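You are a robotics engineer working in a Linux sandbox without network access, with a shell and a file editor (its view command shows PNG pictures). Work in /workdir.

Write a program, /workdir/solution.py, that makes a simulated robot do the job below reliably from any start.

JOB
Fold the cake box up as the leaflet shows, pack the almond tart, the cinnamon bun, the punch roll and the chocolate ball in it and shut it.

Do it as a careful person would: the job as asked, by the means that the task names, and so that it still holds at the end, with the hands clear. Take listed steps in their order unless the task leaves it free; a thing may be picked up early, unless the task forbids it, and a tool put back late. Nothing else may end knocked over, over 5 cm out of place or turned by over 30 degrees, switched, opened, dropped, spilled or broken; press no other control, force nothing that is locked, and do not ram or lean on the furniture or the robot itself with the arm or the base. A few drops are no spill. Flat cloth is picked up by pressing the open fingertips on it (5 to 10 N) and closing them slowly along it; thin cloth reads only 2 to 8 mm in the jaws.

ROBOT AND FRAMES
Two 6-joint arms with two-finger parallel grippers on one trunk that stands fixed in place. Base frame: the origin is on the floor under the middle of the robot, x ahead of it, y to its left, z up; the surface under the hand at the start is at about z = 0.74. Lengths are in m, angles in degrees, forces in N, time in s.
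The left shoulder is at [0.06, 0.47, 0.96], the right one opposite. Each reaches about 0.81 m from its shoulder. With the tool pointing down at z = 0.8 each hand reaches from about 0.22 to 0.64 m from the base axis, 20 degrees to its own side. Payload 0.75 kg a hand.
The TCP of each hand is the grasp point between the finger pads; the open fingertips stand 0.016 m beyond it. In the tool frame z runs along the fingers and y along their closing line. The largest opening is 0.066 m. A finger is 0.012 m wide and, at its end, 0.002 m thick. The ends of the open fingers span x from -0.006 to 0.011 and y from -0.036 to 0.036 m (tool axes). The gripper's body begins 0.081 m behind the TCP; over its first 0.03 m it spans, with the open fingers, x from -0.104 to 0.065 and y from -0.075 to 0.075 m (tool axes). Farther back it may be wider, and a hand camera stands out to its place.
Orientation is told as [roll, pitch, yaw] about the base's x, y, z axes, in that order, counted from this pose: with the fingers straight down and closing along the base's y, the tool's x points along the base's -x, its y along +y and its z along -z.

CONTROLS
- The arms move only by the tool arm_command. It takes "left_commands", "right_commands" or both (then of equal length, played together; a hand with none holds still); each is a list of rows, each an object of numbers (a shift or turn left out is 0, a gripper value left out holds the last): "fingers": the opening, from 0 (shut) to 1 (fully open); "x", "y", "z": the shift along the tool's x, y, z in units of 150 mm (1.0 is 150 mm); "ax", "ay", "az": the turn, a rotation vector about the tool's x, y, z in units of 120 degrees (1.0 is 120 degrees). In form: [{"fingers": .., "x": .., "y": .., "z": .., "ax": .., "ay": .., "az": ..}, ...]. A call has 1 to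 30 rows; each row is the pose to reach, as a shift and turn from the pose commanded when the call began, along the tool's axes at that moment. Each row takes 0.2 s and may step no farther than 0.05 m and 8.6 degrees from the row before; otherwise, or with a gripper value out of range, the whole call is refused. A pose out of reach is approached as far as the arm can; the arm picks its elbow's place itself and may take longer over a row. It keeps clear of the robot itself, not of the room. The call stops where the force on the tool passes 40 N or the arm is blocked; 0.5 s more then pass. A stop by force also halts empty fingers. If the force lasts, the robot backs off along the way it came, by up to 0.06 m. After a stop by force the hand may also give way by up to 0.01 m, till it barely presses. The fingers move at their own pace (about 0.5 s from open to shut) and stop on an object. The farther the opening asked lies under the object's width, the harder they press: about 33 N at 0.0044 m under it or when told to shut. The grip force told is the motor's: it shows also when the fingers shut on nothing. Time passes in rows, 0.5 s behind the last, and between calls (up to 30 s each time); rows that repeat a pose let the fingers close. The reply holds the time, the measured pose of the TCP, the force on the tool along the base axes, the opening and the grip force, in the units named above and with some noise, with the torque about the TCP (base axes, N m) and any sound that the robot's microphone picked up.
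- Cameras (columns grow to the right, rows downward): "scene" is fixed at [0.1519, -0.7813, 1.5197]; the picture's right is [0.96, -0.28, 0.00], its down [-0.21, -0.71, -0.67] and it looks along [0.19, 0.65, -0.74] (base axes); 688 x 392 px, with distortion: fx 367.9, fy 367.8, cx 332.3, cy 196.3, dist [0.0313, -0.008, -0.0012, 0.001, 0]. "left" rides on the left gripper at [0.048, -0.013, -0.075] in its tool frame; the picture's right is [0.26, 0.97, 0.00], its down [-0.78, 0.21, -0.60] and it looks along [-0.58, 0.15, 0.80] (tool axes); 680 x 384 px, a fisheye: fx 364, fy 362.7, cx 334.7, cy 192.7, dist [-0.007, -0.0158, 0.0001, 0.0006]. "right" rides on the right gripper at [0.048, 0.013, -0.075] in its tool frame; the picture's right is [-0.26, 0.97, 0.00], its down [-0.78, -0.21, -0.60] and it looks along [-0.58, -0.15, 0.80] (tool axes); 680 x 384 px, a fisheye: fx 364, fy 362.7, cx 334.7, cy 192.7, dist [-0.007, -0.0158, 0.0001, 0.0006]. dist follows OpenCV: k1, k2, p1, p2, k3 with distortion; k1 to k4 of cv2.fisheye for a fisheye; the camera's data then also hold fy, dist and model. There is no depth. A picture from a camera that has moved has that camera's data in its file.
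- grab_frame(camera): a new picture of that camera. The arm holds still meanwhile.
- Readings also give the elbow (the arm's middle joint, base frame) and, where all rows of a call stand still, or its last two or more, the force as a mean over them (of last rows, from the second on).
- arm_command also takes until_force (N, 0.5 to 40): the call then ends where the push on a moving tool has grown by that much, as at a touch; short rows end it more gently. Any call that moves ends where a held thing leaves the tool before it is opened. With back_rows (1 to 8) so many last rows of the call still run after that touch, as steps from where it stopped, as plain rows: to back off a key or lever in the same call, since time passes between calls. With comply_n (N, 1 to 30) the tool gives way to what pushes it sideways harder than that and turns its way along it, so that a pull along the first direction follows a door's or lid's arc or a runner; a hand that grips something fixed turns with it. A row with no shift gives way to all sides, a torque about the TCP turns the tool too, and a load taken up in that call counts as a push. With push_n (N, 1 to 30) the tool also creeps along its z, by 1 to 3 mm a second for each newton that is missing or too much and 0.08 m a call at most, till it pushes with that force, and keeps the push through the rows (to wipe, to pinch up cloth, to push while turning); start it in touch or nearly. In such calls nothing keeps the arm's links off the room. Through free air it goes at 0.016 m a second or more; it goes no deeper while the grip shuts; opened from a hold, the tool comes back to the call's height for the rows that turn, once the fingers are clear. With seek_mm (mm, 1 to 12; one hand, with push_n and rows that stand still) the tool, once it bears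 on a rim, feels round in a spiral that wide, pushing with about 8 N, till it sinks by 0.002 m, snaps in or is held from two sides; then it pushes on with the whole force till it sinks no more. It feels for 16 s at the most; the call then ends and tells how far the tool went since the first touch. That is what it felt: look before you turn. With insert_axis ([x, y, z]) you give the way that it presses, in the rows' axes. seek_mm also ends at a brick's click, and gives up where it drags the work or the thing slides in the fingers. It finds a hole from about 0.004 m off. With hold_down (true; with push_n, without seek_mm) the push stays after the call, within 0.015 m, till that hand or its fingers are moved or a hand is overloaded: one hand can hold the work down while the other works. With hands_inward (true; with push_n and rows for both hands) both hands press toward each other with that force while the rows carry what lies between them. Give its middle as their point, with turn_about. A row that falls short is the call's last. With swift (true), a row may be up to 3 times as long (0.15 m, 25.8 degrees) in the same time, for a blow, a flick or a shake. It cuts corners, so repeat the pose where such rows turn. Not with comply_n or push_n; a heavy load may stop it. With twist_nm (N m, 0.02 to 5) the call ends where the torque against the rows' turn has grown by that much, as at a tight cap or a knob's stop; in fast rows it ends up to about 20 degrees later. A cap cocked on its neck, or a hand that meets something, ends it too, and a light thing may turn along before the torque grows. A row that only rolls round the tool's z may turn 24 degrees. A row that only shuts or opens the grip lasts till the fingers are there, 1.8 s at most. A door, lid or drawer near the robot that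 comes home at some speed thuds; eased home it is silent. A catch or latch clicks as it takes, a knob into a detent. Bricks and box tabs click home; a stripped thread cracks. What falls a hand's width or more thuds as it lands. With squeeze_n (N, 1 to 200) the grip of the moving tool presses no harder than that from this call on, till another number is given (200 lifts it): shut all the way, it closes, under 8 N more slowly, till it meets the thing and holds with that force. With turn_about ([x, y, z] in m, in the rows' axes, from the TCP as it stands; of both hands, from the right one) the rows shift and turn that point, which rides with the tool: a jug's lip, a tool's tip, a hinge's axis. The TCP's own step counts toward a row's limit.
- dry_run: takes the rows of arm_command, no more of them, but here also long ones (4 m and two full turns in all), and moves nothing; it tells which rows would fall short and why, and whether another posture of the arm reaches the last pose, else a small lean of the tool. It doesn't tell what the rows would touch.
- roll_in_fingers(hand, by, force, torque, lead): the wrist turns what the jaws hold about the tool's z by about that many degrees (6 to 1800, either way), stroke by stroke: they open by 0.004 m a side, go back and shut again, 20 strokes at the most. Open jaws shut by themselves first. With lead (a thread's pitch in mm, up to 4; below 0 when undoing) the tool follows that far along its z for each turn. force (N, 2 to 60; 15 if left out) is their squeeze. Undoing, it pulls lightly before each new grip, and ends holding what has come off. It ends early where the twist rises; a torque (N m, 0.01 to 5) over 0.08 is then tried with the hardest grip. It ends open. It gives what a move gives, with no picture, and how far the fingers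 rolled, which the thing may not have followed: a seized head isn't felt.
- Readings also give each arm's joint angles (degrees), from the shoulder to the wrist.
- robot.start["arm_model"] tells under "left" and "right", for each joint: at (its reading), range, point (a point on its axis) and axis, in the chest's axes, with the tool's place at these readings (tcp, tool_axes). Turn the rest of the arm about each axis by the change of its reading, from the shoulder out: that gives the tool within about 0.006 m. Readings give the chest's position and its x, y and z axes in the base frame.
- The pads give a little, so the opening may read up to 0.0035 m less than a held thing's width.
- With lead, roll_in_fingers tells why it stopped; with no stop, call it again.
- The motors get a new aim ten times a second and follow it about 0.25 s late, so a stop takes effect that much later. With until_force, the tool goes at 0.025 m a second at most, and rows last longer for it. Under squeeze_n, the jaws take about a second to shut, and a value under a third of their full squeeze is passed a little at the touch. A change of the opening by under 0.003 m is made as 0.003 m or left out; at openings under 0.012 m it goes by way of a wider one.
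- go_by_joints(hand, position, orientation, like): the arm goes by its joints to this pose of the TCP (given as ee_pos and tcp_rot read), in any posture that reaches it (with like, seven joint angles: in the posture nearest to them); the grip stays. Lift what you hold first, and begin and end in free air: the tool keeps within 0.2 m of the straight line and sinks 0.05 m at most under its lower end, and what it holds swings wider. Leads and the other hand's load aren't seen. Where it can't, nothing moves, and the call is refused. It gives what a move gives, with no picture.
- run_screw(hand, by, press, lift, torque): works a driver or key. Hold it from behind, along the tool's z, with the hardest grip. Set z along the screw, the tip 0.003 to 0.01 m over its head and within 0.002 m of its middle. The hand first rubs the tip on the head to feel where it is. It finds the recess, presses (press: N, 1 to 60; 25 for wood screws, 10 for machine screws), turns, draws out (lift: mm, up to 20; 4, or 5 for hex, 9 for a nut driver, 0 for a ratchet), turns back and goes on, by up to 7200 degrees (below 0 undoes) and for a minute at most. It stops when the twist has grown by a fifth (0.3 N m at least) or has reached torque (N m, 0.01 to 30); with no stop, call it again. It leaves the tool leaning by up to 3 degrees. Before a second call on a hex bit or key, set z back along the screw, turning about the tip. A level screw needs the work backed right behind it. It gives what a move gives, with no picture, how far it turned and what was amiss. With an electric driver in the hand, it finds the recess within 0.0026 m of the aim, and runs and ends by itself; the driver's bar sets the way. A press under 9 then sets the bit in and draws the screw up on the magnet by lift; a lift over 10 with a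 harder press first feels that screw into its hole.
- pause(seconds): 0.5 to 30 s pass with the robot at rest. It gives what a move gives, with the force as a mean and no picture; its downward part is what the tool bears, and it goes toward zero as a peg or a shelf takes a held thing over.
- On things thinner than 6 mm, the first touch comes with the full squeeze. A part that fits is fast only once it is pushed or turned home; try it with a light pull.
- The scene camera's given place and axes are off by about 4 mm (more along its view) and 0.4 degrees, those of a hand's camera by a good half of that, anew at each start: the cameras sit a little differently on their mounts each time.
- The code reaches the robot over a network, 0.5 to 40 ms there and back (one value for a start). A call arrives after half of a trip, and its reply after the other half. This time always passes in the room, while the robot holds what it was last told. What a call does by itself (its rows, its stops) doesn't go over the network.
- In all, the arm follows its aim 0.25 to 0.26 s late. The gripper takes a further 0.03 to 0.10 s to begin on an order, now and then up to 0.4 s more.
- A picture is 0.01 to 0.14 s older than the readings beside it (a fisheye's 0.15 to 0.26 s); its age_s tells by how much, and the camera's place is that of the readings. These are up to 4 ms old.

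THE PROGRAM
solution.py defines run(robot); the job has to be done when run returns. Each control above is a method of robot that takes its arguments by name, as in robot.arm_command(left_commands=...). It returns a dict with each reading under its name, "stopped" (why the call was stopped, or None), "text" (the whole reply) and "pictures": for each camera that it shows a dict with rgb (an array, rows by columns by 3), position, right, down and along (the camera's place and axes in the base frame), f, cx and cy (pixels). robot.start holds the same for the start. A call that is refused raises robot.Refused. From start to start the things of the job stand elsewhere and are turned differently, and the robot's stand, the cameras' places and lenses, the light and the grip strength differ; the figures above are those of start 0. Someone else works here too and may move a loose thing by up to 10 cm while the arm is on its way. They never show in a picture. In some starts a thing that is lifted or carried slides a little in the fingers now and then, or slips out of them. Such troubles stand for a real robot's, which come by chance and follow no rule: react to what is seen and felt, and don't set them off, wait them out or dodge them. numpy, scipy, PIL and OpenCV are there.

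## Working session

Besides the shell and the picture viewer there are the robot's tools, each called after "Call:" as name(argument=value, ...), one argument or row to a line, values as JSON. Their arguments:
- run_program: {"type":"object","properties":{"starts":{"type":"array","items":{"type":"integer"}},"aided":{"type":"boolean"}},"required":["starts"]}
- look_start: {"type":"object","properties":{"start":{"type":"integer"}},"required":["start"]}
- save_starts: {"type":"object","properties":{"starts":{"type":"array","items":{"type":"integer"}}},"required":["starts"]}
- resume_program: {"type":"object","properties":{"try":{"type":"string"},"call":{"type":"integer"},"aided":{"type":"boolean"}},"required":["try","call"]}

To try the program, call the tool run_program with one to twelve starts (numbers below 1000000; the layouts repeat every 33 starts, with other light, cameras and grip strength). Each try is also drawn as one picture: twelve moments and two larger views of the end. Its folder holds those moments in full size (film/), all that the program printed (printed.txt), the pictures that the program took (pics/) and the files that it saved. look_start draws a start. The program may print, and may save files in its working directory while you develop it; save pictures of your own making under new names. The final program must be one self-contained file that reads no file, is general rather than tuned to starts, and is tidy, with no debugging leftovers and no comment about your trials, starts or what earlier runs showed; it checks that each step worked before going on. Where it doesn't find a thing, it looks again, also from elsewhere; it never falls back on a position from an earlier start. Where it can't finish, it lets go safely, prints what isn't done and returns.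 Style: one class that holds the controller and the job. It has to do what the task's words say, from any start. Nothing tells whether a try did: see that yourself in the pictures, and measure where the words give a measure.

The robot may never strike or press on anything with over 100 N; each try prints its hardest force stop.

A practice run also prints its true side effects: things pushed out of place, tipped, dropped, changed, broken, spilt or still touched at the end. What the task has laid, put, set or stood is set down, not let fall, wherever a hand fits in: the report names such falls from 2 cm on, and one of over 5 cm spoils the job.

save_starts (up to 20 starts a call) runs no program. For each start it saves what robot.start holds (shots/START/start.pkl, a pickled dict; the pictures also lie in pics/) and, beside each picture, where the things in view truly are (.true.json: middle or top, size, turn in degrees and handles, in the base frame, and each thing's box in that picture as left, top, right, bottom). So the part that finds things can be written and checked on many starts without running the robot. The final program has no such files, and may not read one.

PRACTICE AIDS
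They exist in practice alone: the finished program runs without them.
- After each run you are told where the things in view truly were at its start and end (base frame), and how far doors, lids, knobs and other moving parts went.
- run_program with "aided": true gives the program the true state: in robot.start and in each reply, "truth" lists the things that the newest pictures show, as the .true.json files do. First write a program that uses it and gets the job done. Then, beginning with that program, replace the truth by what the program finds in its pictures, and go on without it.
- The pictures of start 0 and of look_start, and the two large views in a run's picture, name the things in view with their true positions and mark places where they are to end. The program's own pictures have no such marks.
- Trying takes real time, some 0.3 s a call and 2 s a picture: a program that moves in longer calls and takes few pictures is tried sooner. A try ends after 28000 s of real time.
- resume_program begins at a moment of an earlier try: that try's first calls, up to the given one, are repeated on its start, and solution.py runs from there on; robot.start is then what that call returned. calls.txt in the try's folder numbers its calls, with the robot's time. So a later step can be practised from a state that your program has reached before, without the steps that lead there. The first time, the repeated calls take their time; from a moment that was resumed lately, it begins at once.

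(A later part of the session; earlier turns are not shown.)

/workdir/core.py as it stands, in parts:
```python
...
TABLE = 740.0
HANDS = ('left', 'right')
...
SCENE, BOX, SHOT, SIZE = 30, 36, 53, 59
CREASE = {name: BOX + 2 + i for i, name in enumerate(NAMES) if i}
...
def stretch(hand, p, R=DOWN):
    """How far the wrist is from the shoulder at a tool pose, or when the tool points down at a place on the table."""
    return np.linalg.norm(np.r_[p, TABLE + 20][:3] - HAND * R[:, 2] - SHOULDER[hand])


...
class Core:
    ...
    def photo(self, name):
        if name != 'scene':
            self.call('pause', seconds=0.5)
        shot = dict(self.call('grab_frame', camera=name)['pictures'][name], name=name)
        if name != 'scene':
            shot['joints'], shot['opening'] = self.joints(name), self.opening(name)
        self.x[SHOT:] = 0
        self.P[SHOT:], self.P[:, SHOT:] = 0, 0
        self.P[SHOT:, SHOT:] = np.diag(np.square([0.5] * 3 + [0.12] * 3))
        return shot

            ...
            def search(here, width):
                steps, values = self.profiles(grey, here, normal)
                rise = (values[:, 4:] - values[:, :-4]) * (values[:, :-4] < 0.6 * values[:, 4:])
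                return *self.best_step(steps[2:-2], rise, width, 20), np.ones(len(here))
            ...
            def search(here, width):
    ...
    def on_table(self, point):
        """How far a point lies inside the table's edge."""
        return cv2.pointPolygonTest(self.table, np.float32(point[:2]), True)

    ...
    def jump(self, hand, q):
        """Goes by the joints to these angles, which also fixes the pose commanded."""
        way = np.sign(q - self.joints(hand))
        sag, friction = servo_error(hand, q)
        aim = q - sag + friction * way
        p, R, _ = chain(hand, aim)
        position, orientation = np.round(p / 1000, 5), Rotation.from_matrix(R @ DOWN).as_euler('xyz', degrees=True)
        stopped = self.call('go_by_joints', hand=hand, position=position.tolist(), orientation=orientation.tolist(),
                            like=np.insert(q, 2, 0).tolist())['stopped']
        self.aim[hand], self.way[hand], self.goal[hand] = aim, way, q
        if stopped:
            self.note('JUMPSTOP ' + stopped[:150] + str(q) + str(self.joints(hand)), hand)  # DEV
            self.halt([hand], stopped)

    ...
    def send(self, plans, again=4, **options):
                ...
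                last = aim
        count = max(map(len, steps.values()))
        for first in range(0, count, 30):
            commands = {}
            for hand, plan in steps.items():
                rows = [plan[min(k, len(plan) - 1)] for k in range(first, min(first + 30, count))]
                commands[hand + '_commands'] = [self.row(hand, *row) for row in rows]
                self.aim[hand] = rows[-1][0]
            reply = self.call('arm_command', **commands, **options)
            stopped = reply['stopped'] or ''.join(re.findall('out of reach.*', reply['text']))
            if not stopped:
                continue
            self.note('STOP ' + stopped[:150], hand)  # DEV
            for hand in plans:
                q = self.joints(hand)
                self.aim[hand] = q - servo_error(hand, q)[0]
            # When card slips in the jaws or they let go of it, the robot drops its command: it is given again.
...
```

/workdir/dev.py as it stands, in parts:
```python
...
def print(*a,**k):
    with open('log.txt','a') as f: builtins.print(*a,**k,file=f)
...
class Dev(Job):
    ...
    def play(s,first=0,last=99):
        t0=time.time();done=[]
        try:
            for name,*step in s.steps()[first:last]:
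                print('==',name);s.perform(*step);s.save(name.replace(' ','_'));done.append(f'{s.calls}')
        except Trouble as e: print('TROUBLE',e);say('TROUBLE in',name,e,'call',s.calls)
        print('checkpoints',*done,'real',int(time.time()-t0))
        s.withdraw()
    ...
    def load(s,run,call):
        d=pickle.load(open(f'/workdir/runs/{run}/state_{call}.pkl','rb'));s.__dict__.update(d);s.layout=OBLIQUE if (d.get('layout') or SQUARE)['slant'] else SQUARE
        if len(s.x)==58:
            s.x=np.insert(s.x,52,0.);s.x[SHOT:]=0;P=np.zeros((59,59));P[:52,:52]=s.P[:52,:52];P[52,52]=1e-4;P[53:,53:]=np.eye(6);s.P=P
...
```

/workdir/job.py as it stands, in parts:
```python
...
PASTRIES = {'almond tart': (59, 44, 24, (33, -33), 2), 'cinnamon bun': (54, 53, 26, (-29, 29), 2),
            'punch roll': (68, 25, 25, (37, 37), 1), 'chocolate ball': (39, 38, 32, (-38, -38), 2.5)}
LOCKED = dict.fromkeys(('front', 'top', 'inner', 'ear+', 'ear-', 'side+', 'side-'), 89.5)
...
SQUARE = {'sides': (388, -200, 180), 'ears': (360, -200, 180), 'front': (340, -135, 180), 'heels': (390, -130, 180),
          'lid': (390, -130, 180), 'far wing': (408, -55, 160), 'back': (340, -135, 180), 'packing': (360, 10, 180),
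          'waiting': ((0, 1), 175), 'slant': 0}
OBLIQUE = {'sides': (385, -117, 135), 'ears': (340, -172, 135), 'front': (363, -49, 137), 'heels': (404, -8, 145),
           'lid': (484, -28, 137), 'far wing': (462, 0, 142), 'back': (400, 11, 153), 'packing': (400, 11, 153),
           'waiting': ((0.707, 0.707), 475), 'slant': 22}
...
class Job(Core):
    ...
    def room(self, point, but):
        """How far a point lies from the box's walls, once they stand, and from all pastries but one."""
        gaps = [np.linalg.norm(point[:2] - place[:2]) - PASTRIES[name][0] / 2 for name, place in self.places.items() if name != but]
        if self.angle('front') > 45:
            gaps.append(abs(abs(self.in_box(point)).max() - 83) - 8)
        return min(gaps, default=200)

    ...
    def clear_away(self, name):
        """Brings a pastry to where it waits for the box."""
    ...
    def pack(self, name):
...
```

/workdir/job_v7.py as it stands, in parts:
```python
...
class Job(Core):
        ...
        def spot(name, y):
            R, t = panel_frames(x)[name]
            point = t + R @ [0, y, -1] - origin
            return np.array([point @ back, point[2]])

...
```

```bash
cd /workdir && awk '{printf "%s:%s:%s ", $1,$2,$4} END{print ""}' runs/105_start228/calls.txt | sed 's/go_by_joints/J/g;s/arm_command/A/g;s/grab_frame/G/g;s/pause/P/g;s/dry_run/D/g' | fold -w 220; ls runs/105_start228/pics/*.png | xargs -n1 basename | tr '\n' ' '; cat dev.py devsol.py off.py lg.sh
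```

```text
1:0.0:G 2:2.0:J 3:3.2:J 4:4.2:P 5:4.2:G 6:5.7:J 7:6.7:P 8:6.7:G 9:8.6:J 10:9.7:P 11:9.7:G 12:11.6:J 13:12.6:P 14:12.6:G 15:15.7:J 16:16.7:P 17:16.8:G 18:17.9:A 19:20.2:J 20:22.3:J 21:23.3:P 22:23.3:G 23:24.9:J 24:25.9:P 
25:25.9:G 26:28.4:J 27:29.4:P 28:29.4:G 29:32.3:J 30:33.4:P 31:33.4:G 32:36.0:J 33:37.0:P 34:37.0:G 35:39.0:J 36:40.1:P 37:40.1:G 38:41.5:J 39:42.5:P 40:42.5:G 41:44.0:J 42:45.1:P 43:45.1:G 44:46.6:J 45:47.6:P 46:47.7:G 
47:50.3:J 48:51.5:A 49:52.5:P 50:52.5:G 51:54.1:A 52:55.0:A 53:57.5:A 54:58.6:A 55:61.0:A 56:62.4:A 57:63.9:A 58:65.0:A 59:67.8:J 60:68.8:P 61:68.9:G 62:71.3:J 63:73.5:J 64:74.5:P 65:74.6:G 66:74.8:G 67:77.8:J 68:78.8:P 
69:78.8:G 70:80.3:J 71:81.3:P 72:81.4:G 73:83.3:J 74:84.3:P 75:84.3:G 76:86.2:J 77:87.2:P 78:87.3:G 79:90.3:J 80:91.4:P 81:91.4:G 82:92.5:A 83:94.9:J 84:96.9:J 85:97.9:P 86:98.0:G 87:99.5:J 88:100.6:P 89:100.6:G 90:103.0
:J 91:104.0:P 92:104.0:G 93:107.0:J 94:108.0:P 95:108.0:G 96:110.7:J 97:111.7:P 98:111.7:G 99:113.7:J 100:114.7:P 101:114.7:G 102:115.9:J 103:116.9:P 104:116.9:G 105:118.1:J 106:119.2:P 107:119.2:G 108:120.5:J 109:121.5:
P 110:121.5:G 111:124.1:J 112:126.3:J 113:127.3:P 114:127.3:G 115:127.5:G 116:130.5:J 117:131.6:P 118:131.6:G 119:133.1:J 120:134.1:P 121:134.1:G 122:136.0:J 123:137.0:P 124:137.1:G 125:138.9:J 126:140.0:P 127:140.0:G 12
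8:143.1:J 129:144.1:P 130:144.1:G 131:145.2:A 132:147.6:J 133:149.6:J 134:150.6:P 135:150.7:G 136:152.2:J 137:153.2:P 138:153.3:G 139:155.7:J 140:156.7:P 141:156.7:G 142:159.7:J 143:160.7:P 144:160.7:G 145:163.3:J 146:16
4.3:P 147:164.3:G 148:166.3:J 149:167.3:P 150:167.4:G 151:168.5:J 152:169.5:P 153:169.6:G 154:170.8:J 155:171.8:P 156:171.8:G 157:173.1:J 158:174.1:P 159:174.2:G 160:176.8:J 
000_left.png 000_right.png 000_scene.png 001_scene.png 005_right.png 009_right.png 012_right.png 016_right.png 020_right.png 026_left.png 029_left.png 033_left.png 036_left.png 040_left.png 044_left.png 047_left.png 051_left.png 054_left.png 059_left.png 072_left.png 077_right.png 078_scene.png 081_right.png 085_right.png 088_right.png 092_right.png 096_right.png 102_left.png 105_left.png 109_left.png 112_left.png 116_left.png 119_left.png 123_left.png 126_left.png 129_left.png 134_right.png 135_scene.png 138_right.png 141_right.png 145_right.png 148_right.png 152_right.png 157_left.png 161_left.png 164_left.png 168_left.png 171_left.png 174_left.png 178_left.png 181_left.png 184_left.png from job import *
import pickle,os,glob,time
np.set_printoptions(precision=1,suppress=True,linewidth=220)
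TN={'front':'front wall','top':'wall top','inner':'inner wall','back':'back wall','lid':'lid','flap':'lid flap','side+':'right side','side-':'left side','ear+':'right front ear','ear-':'left front ear','heel+':'right back ear','heel-':'left back ear','wing+':'right lid wing','wing-':'left lid wing'}
import builtins
def print(*a,**k):
    with open('log.txt','a') as f: builtins.print(*a,**k,file=f)
say=builtins.print
class Dev(Job):
    def log(s,*a): print(f'[{s.calls}]',*a)
    def T(s): return {t['name']:t for t in getattr(s,'reply',s.reading).get('truth',[])}
    def true_angles(s):
        T=s.T();return {k:T['cake box '+v]['now'] for k,v in TN.items() if 'cake box '+v in T}
    def true_x(s):
        T=s.T();x=s.x.copy()
        for k,v in s.true_angles().items(): x[CREASE[k]]=v
        F=panel_frames(np.r_[np.zeros(BOX+3),x[BOX+3:]]);a=[];b=[]
        PV={'side+':(83.5,0),'side-':(-83.5,0),'front':(0,-87.1),'back':(0,87.1),'lid':(0,139.3),'top':(0,-139.2),'flap':(0,307)}
        for k,v in PV.items():
            t=T.get('cake box '+TN[k])
            if k in('lid','flap') and 'cake box back wall' not in T and abs(x[CREASE['flap']])>5: continue
            if t: R,o=F[k];a.append((R@[*v,0]+o)[:2]);b.append(1000*np.array(t['pivot'][:2]))
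        if 'cake box' in T: a.append([0,0]);b.append(1000*np.array(T['cake box']['centre'][:2]))
        if len(a)<2: return x
        a=np.array(a)@[1,1j];b=np.array(b)@[1,1j]
        r=((b-b.mean())*np.conj(a-a.mean())).sum();r/=abs(r);o=b.mean()-r*a.mean()
        x[BOX:BOX+3]=[o.real,o.imag,x[BOX+2]+wrap(np.degrees(np.angle(r))-x[BOX+2])];return x
    def watch(s,tag=''):
        s.photo('scene');s.note('watch '+tag)
    def true_places(s):
        if not hasattr(s,'places'): s.places={}
        for n,t in s.T().items():
            if n in PASTRIES: s.places[n]=np.array([t['centre'][0]*1000,t['centre'][1]*1000,t['yaw']])
    def track(s): s.x=s.true_x()
    def note(s,tag,hand='right',name=None):
        x=s.true_x();p,Rt=s.tool(hand);op=s.opening(hand);r=s.reading;a=s.true_angles();F=np.array(r[hand+'_contact_force'])
        tips=[p+Rt@(TIP+[0,k*op/2,0]) for k in (1,-1)];extra=[l for l in r['text'].split('\n') if not l.startswith(('left','right','chest','time','stop'))]
        if name in FLAPS:
            cr=FLAPS[name][0];parent,_,ax,_=PANELS[cr[0]];R,t=panel_frames(x)[parent];c=t+R@[*np.mean([PANELS[k][1] for k in cr],0),0];u=unit(np.cross(EZ,R@[*ax,0.]))
            tips=sorted([(round(float((v-c)@u),1),round(float(v[2]-TABLE),1)) for v in tips])
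            print(f'[{s.calls}] {name} {tag}: in {tips[0]} out {tips[1]} op {op:.1f} g {s.grip(hand)} F {F@u:.0f},{F[2]:.0f} |',*[a.get(n) for n in (['front']+cr if name=='inner' else cr)],*extra)
        else:
            R,t=panel_frames(x)['floor'];b=s.T().get('cake box',{})
            print(f'[{s.calls}] {tag}: tips',*[(v-t)@R+EZ for v in tips],f'op {op:.1f} g {s.grip(hand)} F',np.round(F@R),'| box',x[BOX:BOX+3],b.get('tilt',''),' '.join(f'{k} {v:.0f}' for k,v in a.items() if (k in name if name else abs(v)>2 and k not in getattr(s,'quiet',()))),*extra)
    def seen(s,shot,share,creases=()):
        x=s.true_x();a=s.true_angles()
        print(f'[{s.calls}] see {shot["name"]} {share:.2f} box',s.x[BOX:BOX+3],'err',(s.x-x)[BOX:BOX+3],{k:(round(s.angle(k)),round(a.get(k,-99))) for k in CREASE if k in creases or abs(s.angle(k)-a.get(k,s.angle(k)))>3},s.scores if len(getattr(s,'scores',[]))>1 else '')
        s.draw(shot)
    def seen_pastry(s,shot,name,place,score):
        t=s.T().get(name);print(f'[{s.calls}] pastry {name} {shot["name"]} {score:.2f}',place,'err',place-np.r_[1000*np.array(t['centre'][:2]),t['yaw']] if t else '', t.get('tilt','') if t else '')
    def play(s,first=0,last=99):
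        t0=time.time();done=[]
        try:
            for name,*step in s.steps()[first:last]:
                print('==',name);s.perform(*step);s.save(name.replace(' ','_'));done.append(f'{s.calls}')
        except Trouble as e: print('TROUBLE',e);say('TROUBLE in',name,e,'call',s.calls)
        print('checkpoints',*done,'real',int(time.time()-t0))
        s.withdraw()
    def draw(s,shot,tag=''):
        im=(255*(shot['rgb'][...,::-1]/255.)**0.8).astype(np.uint8);im=cv2.resize(im,None,fx=2,fy=2,interpolation=cv2.INTER_CUBIC)
        here,n,off,found=s.debug
        for u,v,o,f in zip(here,n,off,found):
            cv2.circle(im,tuple(np.int32(u*2+.5)),3,(0,200,0) if f and abs(o)<1.5 else (0,0,255) if f else (255,0,0),-1)
        cv2.putText(im,str(s.calls),(5,40),0,1.4,(0,255,0),3)
        cv2.imwrite(f'fit_{s.calls:04d}{tag}.jpg',im)
    HULL=np.array([[x,y,z] for x,ys,zs in((-104,(-28,28),(-81,-150)),(65,(-30,30),(-70,-125)),(-22,(-75,75),(-72,-100)),(22,(-75,75),(-72,-100)),(4,(-36,36),(16,)),(35,(-35,35),(-225,)),(-35,(-35,35),(-225,))) for y in ys for z in zs],float)
    def near(s,hand,qs):
        k=int(os.getcwd().split('_start')[-1].split('_')[0])%33 if '_start' in os.getcwd() else -1
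        L=pickle.load(open('/workdir/leaflets.pkl','rb'))
        worst=(999,);bend=(999,)
        for q in qs:
            p,R,_=chain(hand,q);bend=min(bend,(abs(q[4]),round(q[3])))
            if k in L:
                C=L[k];a,b=C[1]-C[0],C[3]-C[0];pts=p+s.HULL@R.T-C[0]
                u=np.clip(pts@a/(a@a),0,1);v=np.clip(pts@b/(b@b),0,1);n=unit(np.cross(a,b));n*=np.sign(n[2])
                d=np.linalg.norm(pts-u[:,None]*a-v[:,None]*b,axis=1)*np.where((pts@n<0)&(u>0)&(u<1)&(v<1),-1,1)
                worst=min(worst,(round(d.min()),*s.HULL[d.argmin()].tolist()))
        if worst[0]<30: s.log('NEAR leaflet',hand,worst)
        return bend
    def jump(s,hand,q):
        s.near(hand,np.linspace(s.joints(hand),q,8));return super().jump(hand,q)
    def send(s,plans,again=4,**o):
        for hand,plan in plans.items():
            b=s.near(hand,[a for a,_ in plan])
            if b[0]<11: s.log('SINGULAR',hand,round(b[0]),b[1])
        return super().send(plans,again,**o)
    def photo(s,name):
        shot=super().photo(name);pickle.dump((shot,s.x.copy(),s.P.copy(),s.true_x(),s.T()),open(f'shot_{s.calls:04d}.pkl','wb'));return shot
    def save(s,tag=''):
        d={k:v for k,v in s.__dict__.items() if k not in('robot',)};pickle.dump(d,open(f'state_{s.calls}.pkl','wb'));print('checkpoint',tag,s.calls,'t',s.reading['time'])
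    def load(s,run,call):
        d=pickle.load(open(f'/workdir/runs/{run}/state_{call}.pkl','rb'));s.__dict__.update(d);s.layout=OBLIQUE if (d.get('layout') or SQUARE)['slant'] else SQUARE
        if len(s.x)==58:
            s.x=np.insert(s.x,52,0.);s.x[SHOT:]=0;P=np.zeros((59,59));P[:52,:52]=s.P[:52,:52];P[52,52]=1e-4;P[53:,53:]=np.eye(6);s.P=P
    def resume(s,last=99):
        """Finds the checkpoint whose readings match the resumed moment and plays on from there."""
        st=s.robot.start;best=None
        key=lambda r:np.r_[r['time']/20,r['left_ee_pos'],r['right_ee_pos'],np.array(r['left_tcp_rot'])/100]
        start=os.getcwd().split('_start')[-1].split('_')[0]
        for f in glob.glob(f'/workdir/runs/*_start{start}/log.txt'):
            if int(f.split('/')[-2][:3])<93: continue
            for l in open(f):
                if l.startswith('checkpoint '):
                    _,tag,call,_,t=l.split()
                    if abs(float(t)-st['time'])<25:
                        run=f.split('/')[-2];r=pickle.load(open(f'/workdir/runs/{run}/state_{call}.pkl','rb'))['reading'];d=np.abs(key(r)-key(st))[1:].sum()
                        if best is None or d<best[0]: best=(d,run,int(call),tag)
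        say('resuming',best);s.load(best[1],best[2]);s.reading=st
        first=[f[0].replace(' ','_') for f in s.steps()].index(best[3])+1
        s.play(first,first+last)
import sys;sys.path.insert(0,'/workdir')
from dev import *
def run(robot):
    Dev(robot).play()
from dev import *
class Fake:
    start=pickle.load(open('/workdir/shots/0/start.pkl','rb'))
def loadshot(run,call):
    shot,x,P,xt,T=pickle.load(open(glob.glob(f'/workdir/runs/{run if isinstance(run,str) else "%03d_*"%run}/shot_{call:04d}.pkl')[0],'rb'))
    s=Dev(Fake());s.x=x.copy();s.P=P.copy();s.calls=call;s.reply={'truth':list(T.values())};return s,shot,xt
print=say
#!/bin/bash
# lg.sh run from to [pattern] [width]
awk -v a=$2 -v b=$3 '{ if (match($0,/^\[[0-9]+\]/)) {n=substr($0,2,RLENGTH-2)+0; if (n>=a && n<=b) print} }' runs/$1/log.txt | grep -E "${4:-.}" | sed -E 's/ +/ /g; s/\[ /[/g; s/([0-9]\.[0-9])[0-9]{4,}/\1/g' | cut -c1-${5:-200}
```

View /workdir/runs/105_start228/film.png

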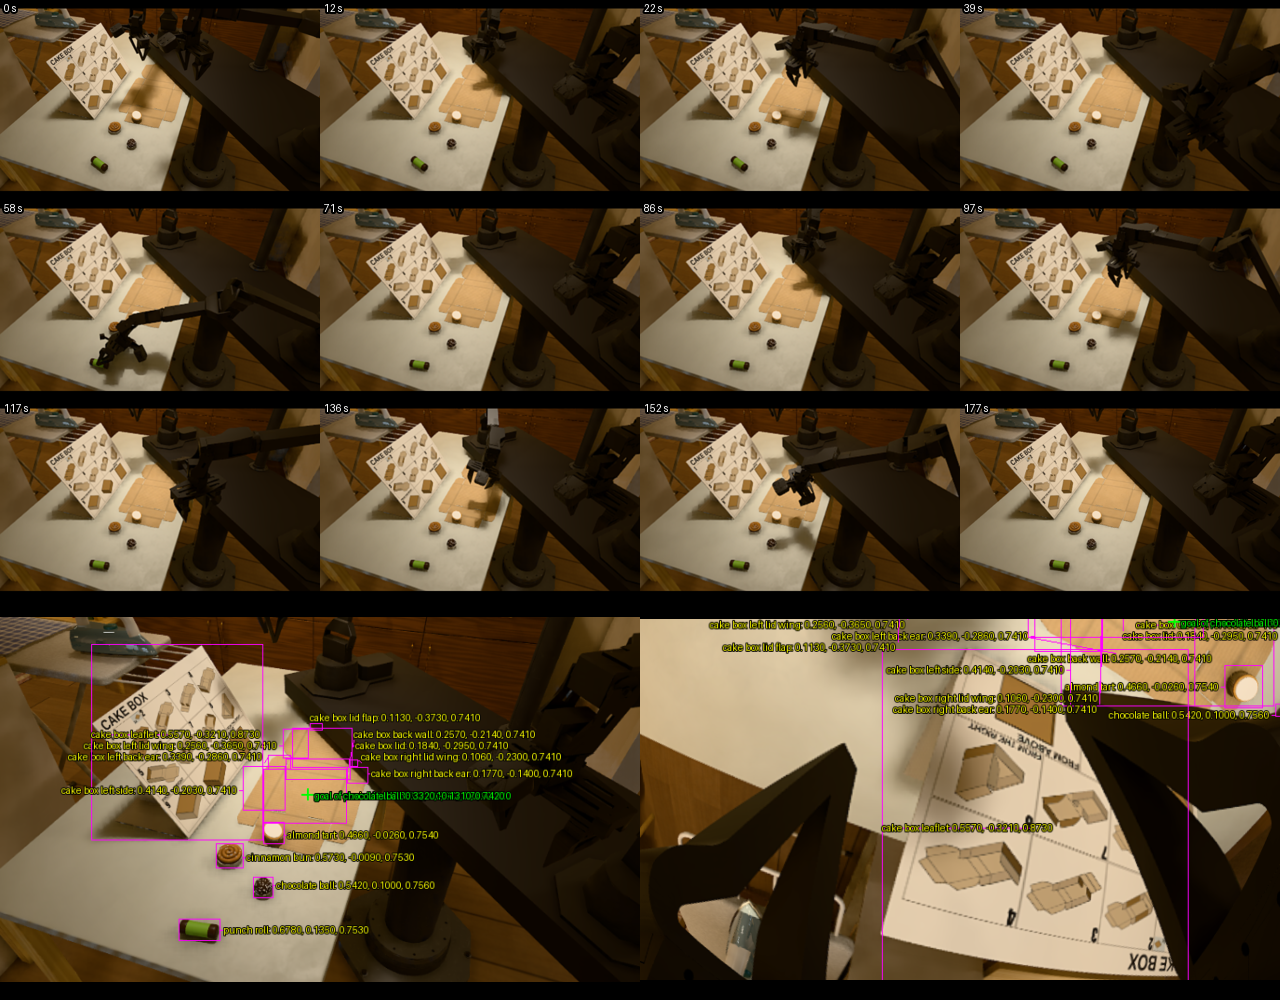

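```bash
cd /workdir && cat > solution.py <<'E'
import sys;sys.path.insert(0,'/workdir')
from dev import *
def run(robot):
    Dev(robot).play(0,1)
E
grep -n "def grasps" -A 125 job.py | grep DEV; for d in runs/10[0-3]_*; do k=${d##*start}; if [ $((k%33)) = 30 ]; then echo $d; ./lg.sh ${d#runs/} 40 75 'roll|grasp|take|aside' 220; fi; done
```

```text
937-        self.seen_pastry(shot, name, seen, score)  # DEV
948-            self.note('gripped', hand)  # DEV
962-                    self.note('carrying', hand)  # DEV
1001-                    self.log('aside', name, hand, centre, spot, R[2], gap)  # DEV
runs/100_start129
runs/101_start129
runs/102_start162
[54] pastry punch roll left 0.83 [681.3 125.5 -62.9] err [3.3 -4.5 -179.9] 0
[54] aside punch roll left [681.3 125.5] [520. 210.] [0.5 -0.5 -0.7] 35.0
[58] pastry punch roll left 0.75 [680.2 127.7 -63.7] err [2.2 -2.3 -180.7] 0
[71] pastry punch roll left 0.71 [691.7 121.5 -61.9] err [3.7 -4.5 -179.9] 0
[71] RETRY there is no room for the punch roll within reach
runs/103_start162
[54] pastry punch roll left 0.82 [681.4 125.6 -62.7] err [3.4 -4.4 -179.7] 0
[54] aside punch roll left [681.4 125.6] [520. 210.] [0.5 -0.5 -0.7] 35.0
[58] pastry punch roll left 0.75 [680. 128.1 -63.2] err [2. -1.9 -180.2] 0
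[71] pastry punch roll left 0.69 [521.1 212.2 -37.6] err [5.1 -3.8 -180.6] 0
[74] aside almond tart left [469.7 -25.5] [570. 290.] [-0.3 0.2 -1. ] 64.3
runs/103_start195
[54] pastry punch roll left 0.93 [679.4 125.5 -63.1] err [1.4 -4.5 -180.1] 0
[54] aside punch roll left [679.4 125.5] [520. 210.] [0.5 -0.5 -0.7] 35.0
[58] pastry punch roll left 0.90 [678.5 127.6 -64.8] err [0.5 -2.4 -181.8] 0
[71] pastry punch roll left 0.95 [520. 208.8 -37.4] err [3. -3.2 -180.4] 0
[74] aside almond tart left [469.3 -28.5] [560. 290.] [-0.2 0.2 -1. ] 62.8
```

Call:
run_program(
  starts=[228],
  aided=true,
)

```text
start 228: the program ran to its end; ended at 170 s after 161 calls; force stops 0; side effects: none; picture: runs/106_start228/film.png
truly, at the start (base frame, m): cake box middle [0.333, -0.13, 0.741], turned 138.0 degrees; almond tart middle [0.466, -0.026, 0.754], turned -95.0 degrees; cake box inside top [0.332, -0.131, 0.742], turned 138.0 degrees; cinnamon bun middle [0.573, -0.009, 0.753], turned -43.0 degrees; punch roll middle [0.678, 0.13, 0.752], turned 117.0 degrees; chocolate ball middle [0.542, 0.1, 0.756], turned -70.0 degrees; cake box left side middle [0.414, -0.203, 0.741], turned to 0.0 degrees (shut 90.0, open 0.0); cake box left front ear middle [0.49, -0.118, 0.741], turned to 0.0 degrees (shut 90.0, open 0.0); cake box front wall middle [0.409, -0.046, 0.741], turned to -0.0 degrees (shut 90.0, open 0.0); cake box left back ear middle [0.339, -0.286, 0.741], turned to 0.0 degrees (shut 90.0, open 0.0); cake box back wall middle [0.257, -0.214, 0.741], turned to -0.0 degrees (shut 90.0, open 0.0); cake box leaflet middle [0.557, -0.321, 0.873], turned -135.0 degrees; cake box wall top middle [0.428, -0.025, 0.741], turned to 0.0 degrees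 (shut 90.0, open 0.0); cake box right side middle [0.252, -0.056, 0.741], turned to -0.0 degrees (shut 90.0, open 0.0); cake box inner wall middle [0.447, -0.004, 0.741], turned to 0.0 degrees (shut 90.0, open 0.0); cake box right front ear middle [0.328, 0.028, 0.741], turned to -0.0 degrees (shut 90.0, open 0.0)
truly, at the end (base frame, m): cake box middle [0.333, -0.13, 0.741], turned 138.0 degrees; almond tart middle [0.567, 0.296, 0.752], turned -95.0 degrees; cake box inside top [0.332, -0.131, 0.742], turned 138.0 degrees; cinnamon bun middle [0.59, 0.235, 0.753], turned -41.0 degrees; punch roll middle [0.516, 0.216, 0.753], turned 144.0 degrees; chocolate ball middle [0.558, 0.144, 0.756], turned -70.0 degrees; cake box left lid wing middle [0.256, -0.366, 0.741], turned to 0.0 degrees (shut 90.0, open 0.0); cake box left back ear middle [0.339, -0.287, 0.741], turned to 0.0 degrees (shut 90.0, open 0.0); cake box lid middle [0.184, -0.296, 0.741], turned to 0.0 degrees (shut 90.0, open 0.0); cake box leaflet middle [0.557, -0.321, 0.873], turned -135.0 degrees; cake box lid flap middle [0.113, -0.374, 0.741], turned to 0.0 degrees (shut 90.0, open 0.0); cake box back wall middle [0.257, -0.214, 0.741], turned to -0.0 degrees (shut 90.0, open 0.0); cake box left side middle [0.414, -0.204, 0.741], turned to 0.0 degrees (shut 90.0, open 0.0); cake box right lid wing middle [0.106, -0.231, 0.741], turned to 0.0 degrees (shut 90.0, open 0.0); cake box right back ear middle [0.176, -0.141, 0.741], turned to 0.0 degrees (shut 90.0, open 0.0)
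truly, parts that move: cake box left side turns from 90 (shut) to 0 (open) degrees: 0 at the start, 0 to 0 on the way, 0 at the end; cake box left front ear turns from 90 (shut) to 0 (open) degrees: 0 at the start, 0 to 0 on the way, 0 at the end; cake box front wall turns from 90 (shut) to 0 (open) degrees: -0 at the start, -0 to -0 on the way, 0 at the end; cake box left back ear turns from 90 (shut) to 0 (open) degrees: 0 at the start, 0 to 0 on the way, 0 at the end; cake box back wall turns from 90 (shut) to 0 (open) degrees: -0 at the start, -0 to -0 on the way, -0 at the end; cake box wall top turns from 90 (shut) to 0 (open) degrees: 0 at the start, 0 to 0 on the way, -0 at the end; cake box right side turns from 90 (shut) to 0 (open) degrees: -0 at the start, -0 to -0 on the way, 0 at the end; cake box inner wall turns from 90 (shut) to 0 (open) degrees: 0 at the start, 0 to 0 on the way, 0 at the end
```

```bash
cd /workdir && cp sol_104.py solution.py; ./lg.sh 106_start228 52 72 . 230; sed -n 46,66p runs/106_start228/calls.txt | tr '\n' ';'; echo; for r in 103_start162 103_start195; do ./lg.sh $r 58 70 'gripped|carry' 150; done; python3 - <<'E'
import cv2,numpy as np
a=[cv2.imread(f'runs/105_start228/pics/{n}_left.png') for n in ('054','059','072')]
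cv2.imwrite('t.jpg',np.hstack([cv2.resize(i,None,fx=.75,fy=.75) for i in a]))
E
```

```text
[53] gripped: tips [-92.4 -412.2 8.6] [-89.2 -432.2 19.9] op 23.2 g 2.0 F [-5. -0. 1.] | box [333. -129.5 138. ] 0 
[54] gripped: tips [-92.4 -412.2 8.6] [-89.2 -432.2 19.9] op 23.2 g 1.2 F [-6. -0. 2.] | box [333. -129.5 138. ] 0 
[55] carrying: tips [-88.9 -413.8 42.2] [-85.9 -433.8 53.5] op 23.2 g 1.7 F [-17. -1. -6.] | box [333. -129.5 138. ] 0 
[56] carrying: tips [85.8 -368.4 15.8] [88.9 -388.5 27. ] op 23.2 g 1.8 F [4. -1. 4.] | box [333. -129.5 138. ] 0 
[57] carrying: tips [85. -368.9 8.1] [88.3 -388.8 19.5] op 23.2 g 1.8 F [6. -0. 6.] | box [333. -129.5 138. ] 0 
[63] pastry punch roll left 0.96 [519.9 212.6 -36.4] err [3.9 -3.4 -180.4] 0
[66] pastry almond tart left 0.89 [469.1 -28.8 89.2] err [3.1 -2.8 184.2] 0
[66] aside almond tart left [469.1 -28.8] [570. 290.] [-0.2 0.2 -1. ] 63.0
[70] pastry almond tart left 0.75 [468. -28.9 77.6] err [2. -2.9 172.6] 0
[72] gripped: tips [-46.7 -178.7 12.5] [-21. -155.1 5.5] op 35.6 g 4.3 F [7. -0. 1.] | box [333.2 -129.8 137.8] 0 
46 47.5 s grab_frame;47 50.2 s go_by_joints;48 51.5 s arm_command;49 52.5 s pause;50 52.5 s grab_frame;51 54.1 s arm_command;52 55.0 s arm_command;53 57.5 s arm_command;54 58.7 s arm_command;55 59.8 s arm_command;56 62.5 s arm_command;57 63.6 s arm_command;58 64.8 s arm_command;59 66.3 s arm_command;60 67.4 s arm_command;61 69.7 s go_by_joints;62 70.7 s pause;63 70.7 s grab_frame;64 72.1 s go_by_joints;65 73.1 s pause;66 73.2 s grab_frame;
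[61] gripped: tips [-91.8 -414.3 7.1] [-88.5 -435. 18.8] op 24.0 g 1.7 F [-4. -1. 1.] | box [333.1 -129.7 137.9] 0 
[62] gripped: tips [-91.8 -414.3 7.1] [-88.5 -435. 18.8] op 24.0 g 1.1 F [-5. -0. 1.] | box [333.1 -129.7 137.9] 0 
[63] carrying: tips [-86.8 -414.4 43.7] [-83.9 -433.7 54.6] op 22.4 g 2.2 F [-12. -1. -6.] | box [333.1 -129.7 137.9] 0 
[64] carrying: tips [87.5 -371.7 16.3] [90.5 -391. 27.3] op 22.4 g 2.2 F [3. -0. 3.] | box [333.1 -129.7 137.9] 0 
[65] carrying: tips [87.7 -370.8 8.3] [90.8 -390.1 19.2] op 22.4 g 1.6 F [5. 0. 4.] | box [333.1 -129.7 137.9] 0 
[61] gripped: tips [-91.6 -412.7 7.5] [-88.4 -433.1 19.2] op 23.7 g 1.8 F [-5. -1. 0.] | box [333.1 -129.7 137.9] 0 
[62] gripped: tips [-91.6 -412.7 7.5] [-88.4 -433.1 19.2] op 23.7 g 1.1 F [-4. 0. 2.] | box [333.1 -129.7 137.9] 0 
[63] carrying: tips [-88.9 -412.2 43.3] [-85.8 -432.6 54.9] op 23.7 g 1.9 F [-18. -2. -6.] | box [333.1 -129.7 137.9] 0 
[64] carrying: tips [85.9 -367.4 14.4] [89. -387.8 26. ] op 23.7 g 1.2 F [5. -0. 4.] | box [333.1 -129.7 137.9] 0 
[65] carrying: tips [85.8 -367.6 6.9] [88.8 -388. 18.5] op 23.7 g 1.4 F [4. 0. 6.] | box [333.1 -129.7 137.9] 0 
```

View /workdir/t.jpg

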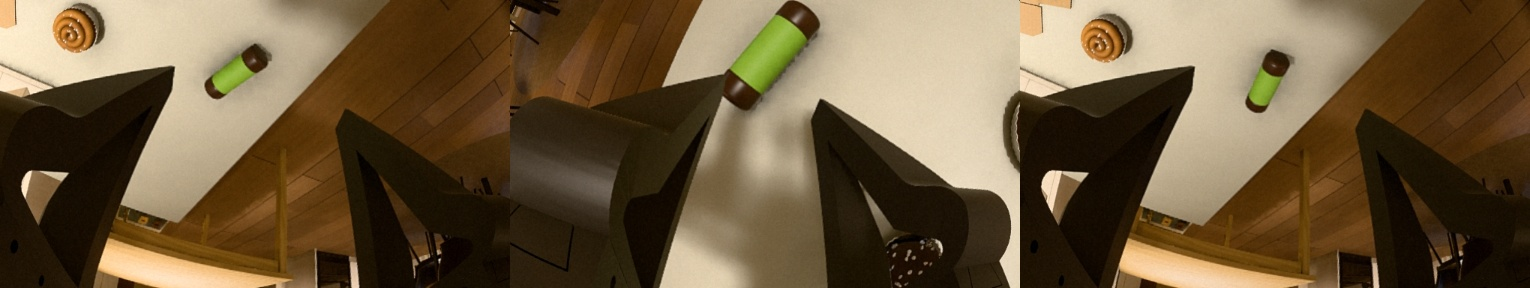

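```bash
cd /workdir && cat > plansim.py <<'E'
"""Offline: clear_away and pack with perfect perception, over disturbed pastry places."""
import sys,glob,pickle,re,json,time,importlib,collections
import numpy as np
M=importlib.import_module(sys.argv[1]);globals().update({k:v for k,v in vars(M).items() if not k.startswith('__')})
np.set_printoptions(precision=0,suppress=True)
class Sim(Job):
    def __init__(s): pass
    def call(s,c,**a): s.dry+=1;return {'text':''}
    def park(s,h): pass
    def inspect(s,*a,**k): pass
    def find(s,name):
        t=np.r_[s.places[name][:2],TABLE];return HANDS[0 if stretch('left',t)<max(690,stretch('right',t)) else 1]
    def transfer(s,hand,name,grasp,way,spot):
        p,R,gap=grasp;E=way[-1][1]
        off=abs((np.degrees(np.arctan2(R[1,1],R[0,1]))-s.places[name][2])%180-90) if PASTRIES[name][0]>PASTRIES[name][1]+5 else 0
        s.moves.append((name,hand,s.places[name].copy(),np.array(spot[:2]),round(abs(R[2,1]),2),round(np.degrees(np.arccos(-R[2,2]))),round(off)))
        s.places[name]=np.r_[spot[:2],np.degrees(np.arctan2(E[1,1],E[0,1]))+90]
def states():
    out={}
    for d in sorted(glob.glob('runs/*/log.txt')):
        r=d.split('/')[1]
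        if int(r[:3])<90: continue
        k=int(r.split('start')[1].split('_')[0])%33
        m=re.search(r'checkpoint make_room (\d+)',open(d).read())
        if m and glob.glob(f'runs/{r}/state_{m.group(1)}.pkl'): out[k]=f'runs/{r}/state_{m.group(1)}.pkl'
    return out
def truth(k):
    T={}
    for f in glob.glob(f'shots/{k}/pics/*.true.json')+glob.glob(f'shots/{k}/*.true.json'):
        j=json.load(open(f))
        for t in (j if isinstance(j,list) else j['things']):
            if t['name'] in PASTRIES: T[t['name']]=np.array([t['centre'][0]*1000,t['centre'][1]*1000,t['yaw']])
    return T
S=states();N=int(sys.argv[2]);ks=[int(a) for a in sys.argv[3:]] or sorted(S)
tot=collections.Counter()
for k in ks:
    T=truth(k);rng=np.random.default_rng(k)
    if len(T)<4: print(k,'no truth',list(T));continue
    for i in range(N):
        s=Sim();s.__dict__.update(pickle.load(open(S[k],'rb')));s.layout=OBLIQUE if s.layout['slant'] else SQUARE
        s.places={n:v.copy() for n,v in T.items()};s.moves=[];s.dry=0
        name=list(PASTRIES)[i%4]
        while i:
            a=rng.uniform(0,6.28);p=T[name]+np.r_[rng.uniform(0,100)*np.array([np.cos(a),np.sin(a)]),rng.uniform(-40,40)]
            if s.on_table(p)>20 and s.room(p,name)>36: s.places[name]=p;break
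        p0=s.places[name].copy();stage='clear'
        try:
            for n in sorted(PASTRIES,key=lambda n:PASTRIES[n][1]-PASTRIES[n][0]): s.clear_away(n)
            s.x[BOX:BOX+3]=s.layout['packing'];stage='pack'
            for n,a in LOCKED.items(): s.x[CREASE[n]]=a
            for n in PASTRIES: s.pack(n)
        except Trouble as e: tot['fail']+=1;print(k,i,stage,e,'| at',s.places[n],round(stretch('left',s.places[n][:2])),round(stretch('right',s.places[n][:2])))
        tot['n']+=1;tot['moves']+=len(s.moves);tot['dry']+=s.dry
        bad=[m for m in s.moves if m[4]>0.4 or m[6]>25];tot['bad']+=len(bad)
        if not i:
            for m in bad: print(k,'undisturbed, poor grasp',m)
print(dict(tot))
E
time python3 plansim.py sol_104 1; time python3 plansim.py sol_104 40 2 3 23 30
```

```text
1 undisturbed, poor grasp ('almond tart', 'left', array([310., 190.,  79.]), array([327.,  43.]), np.float64(0.0), 0, 35)
6 undisturbed, poor grasp ('almond tart', 'left', array([400., 240.,  86.]), array([327.,  43.]), np.float64(0.0), 0, 35)
10 undisturbed, poor grasp ('almond tart', 'left', array([376., 209., -99.]), array([327.,  43.]), np.float64(0.0), 0, 35)
11 undisturbed, poor grasp ('almond tart', 'left', array([ 327.,  252., -177.]), array([327.,  43.]), np.float64(0.0), 0, 35)
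12 undisturbed, poor grasp ('almond tart', 'left', array([460., 190., 171.]), array([327.,  43.]), np.float64(0.0), 0, 35)
12 undisturbed, poor grasp ('punch roll', 'left', array([330., 190.,  98.]), array([323., -27.]), np.float64(0.0), 0, 35)
18 undisturbed, poor grasp ('almond tart', 'left', array([476., 293.,  85.]), array([327.,  43.]), np.float64(0.0), 0, 35)
20 undisturbed, poor grasp ('almond tart', 'left', array([480., 190.,  -8.]), array([327.,  43.]), np.float64(0.0), 0, 35)
21 undisturbed, poor grasp ('almond tart', 'left', array([340., 190., 173.]), array([327.,  43.]), np.float64(0.0), 0, 35)
24 undisturbed, poor grasp ('almond tart', 'left', array([332., 276.,  85.]), array([327.,  43.]), np.float64(0.0), 0, 35)
25 undisturbed, poor grasp ('punch roll', 'left', array([510., 190., -85.]), array([323., -27.]), np.float64(0.0), 0, 35)
28 undisturbed, poor grasp ('almond tart', 'left', array([410., 190.,  81.]), array([327.,  43.]), np.float64(0.0), 0, 35)
30 undisturbed, poor grasp ('punch roll', 'left', array([678., 130., 117.]), array([520., 210.]), np.float64(0.49), 45, 30)
32 undisturbed, poor grasp ('almond tart', 'left', array([360., 190., 168.]), array([327.,  43.]), np.float64(0.0), 0, 35)
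{'n': 31, 'moves': 210, 'dry': 592, 'bad': 14}
2 26 clear there is no room for the punch roll within reach | at [ 263. -105.   58.] 609 418
2 34 clear there is no room for the punch roll within reach | at [ 267. -101.   68.] 607 423
3 16 clear there is no room for the almond tart within reach | at [ 677.  -15. -168.] 785 767
30 undisturbed, poor grasp ('punch roll', 'left', array([678., 130., 117.]), array([520., 210.]), np.float64(0.49), 45, 30)
30 6 clear there is no room for the punch roll within reach | at [684.  69. 136.] 742 825
30 10 clear there is no room for the punch roll within reach | at [699. 120. 103.] 729 870
30 26 clear there is no room for the punch roll within reach | at [707.  82. 108.] 754 850
{'n': 160, 'moves': 1494, 'dry': 1096, 'bad': 65, 'fail': 6}
real	0m11.450s
user	0m11.344s
sys	0m0.028s

real	1m13.710s
user	1m13.870s
sys	0m0.024s
```

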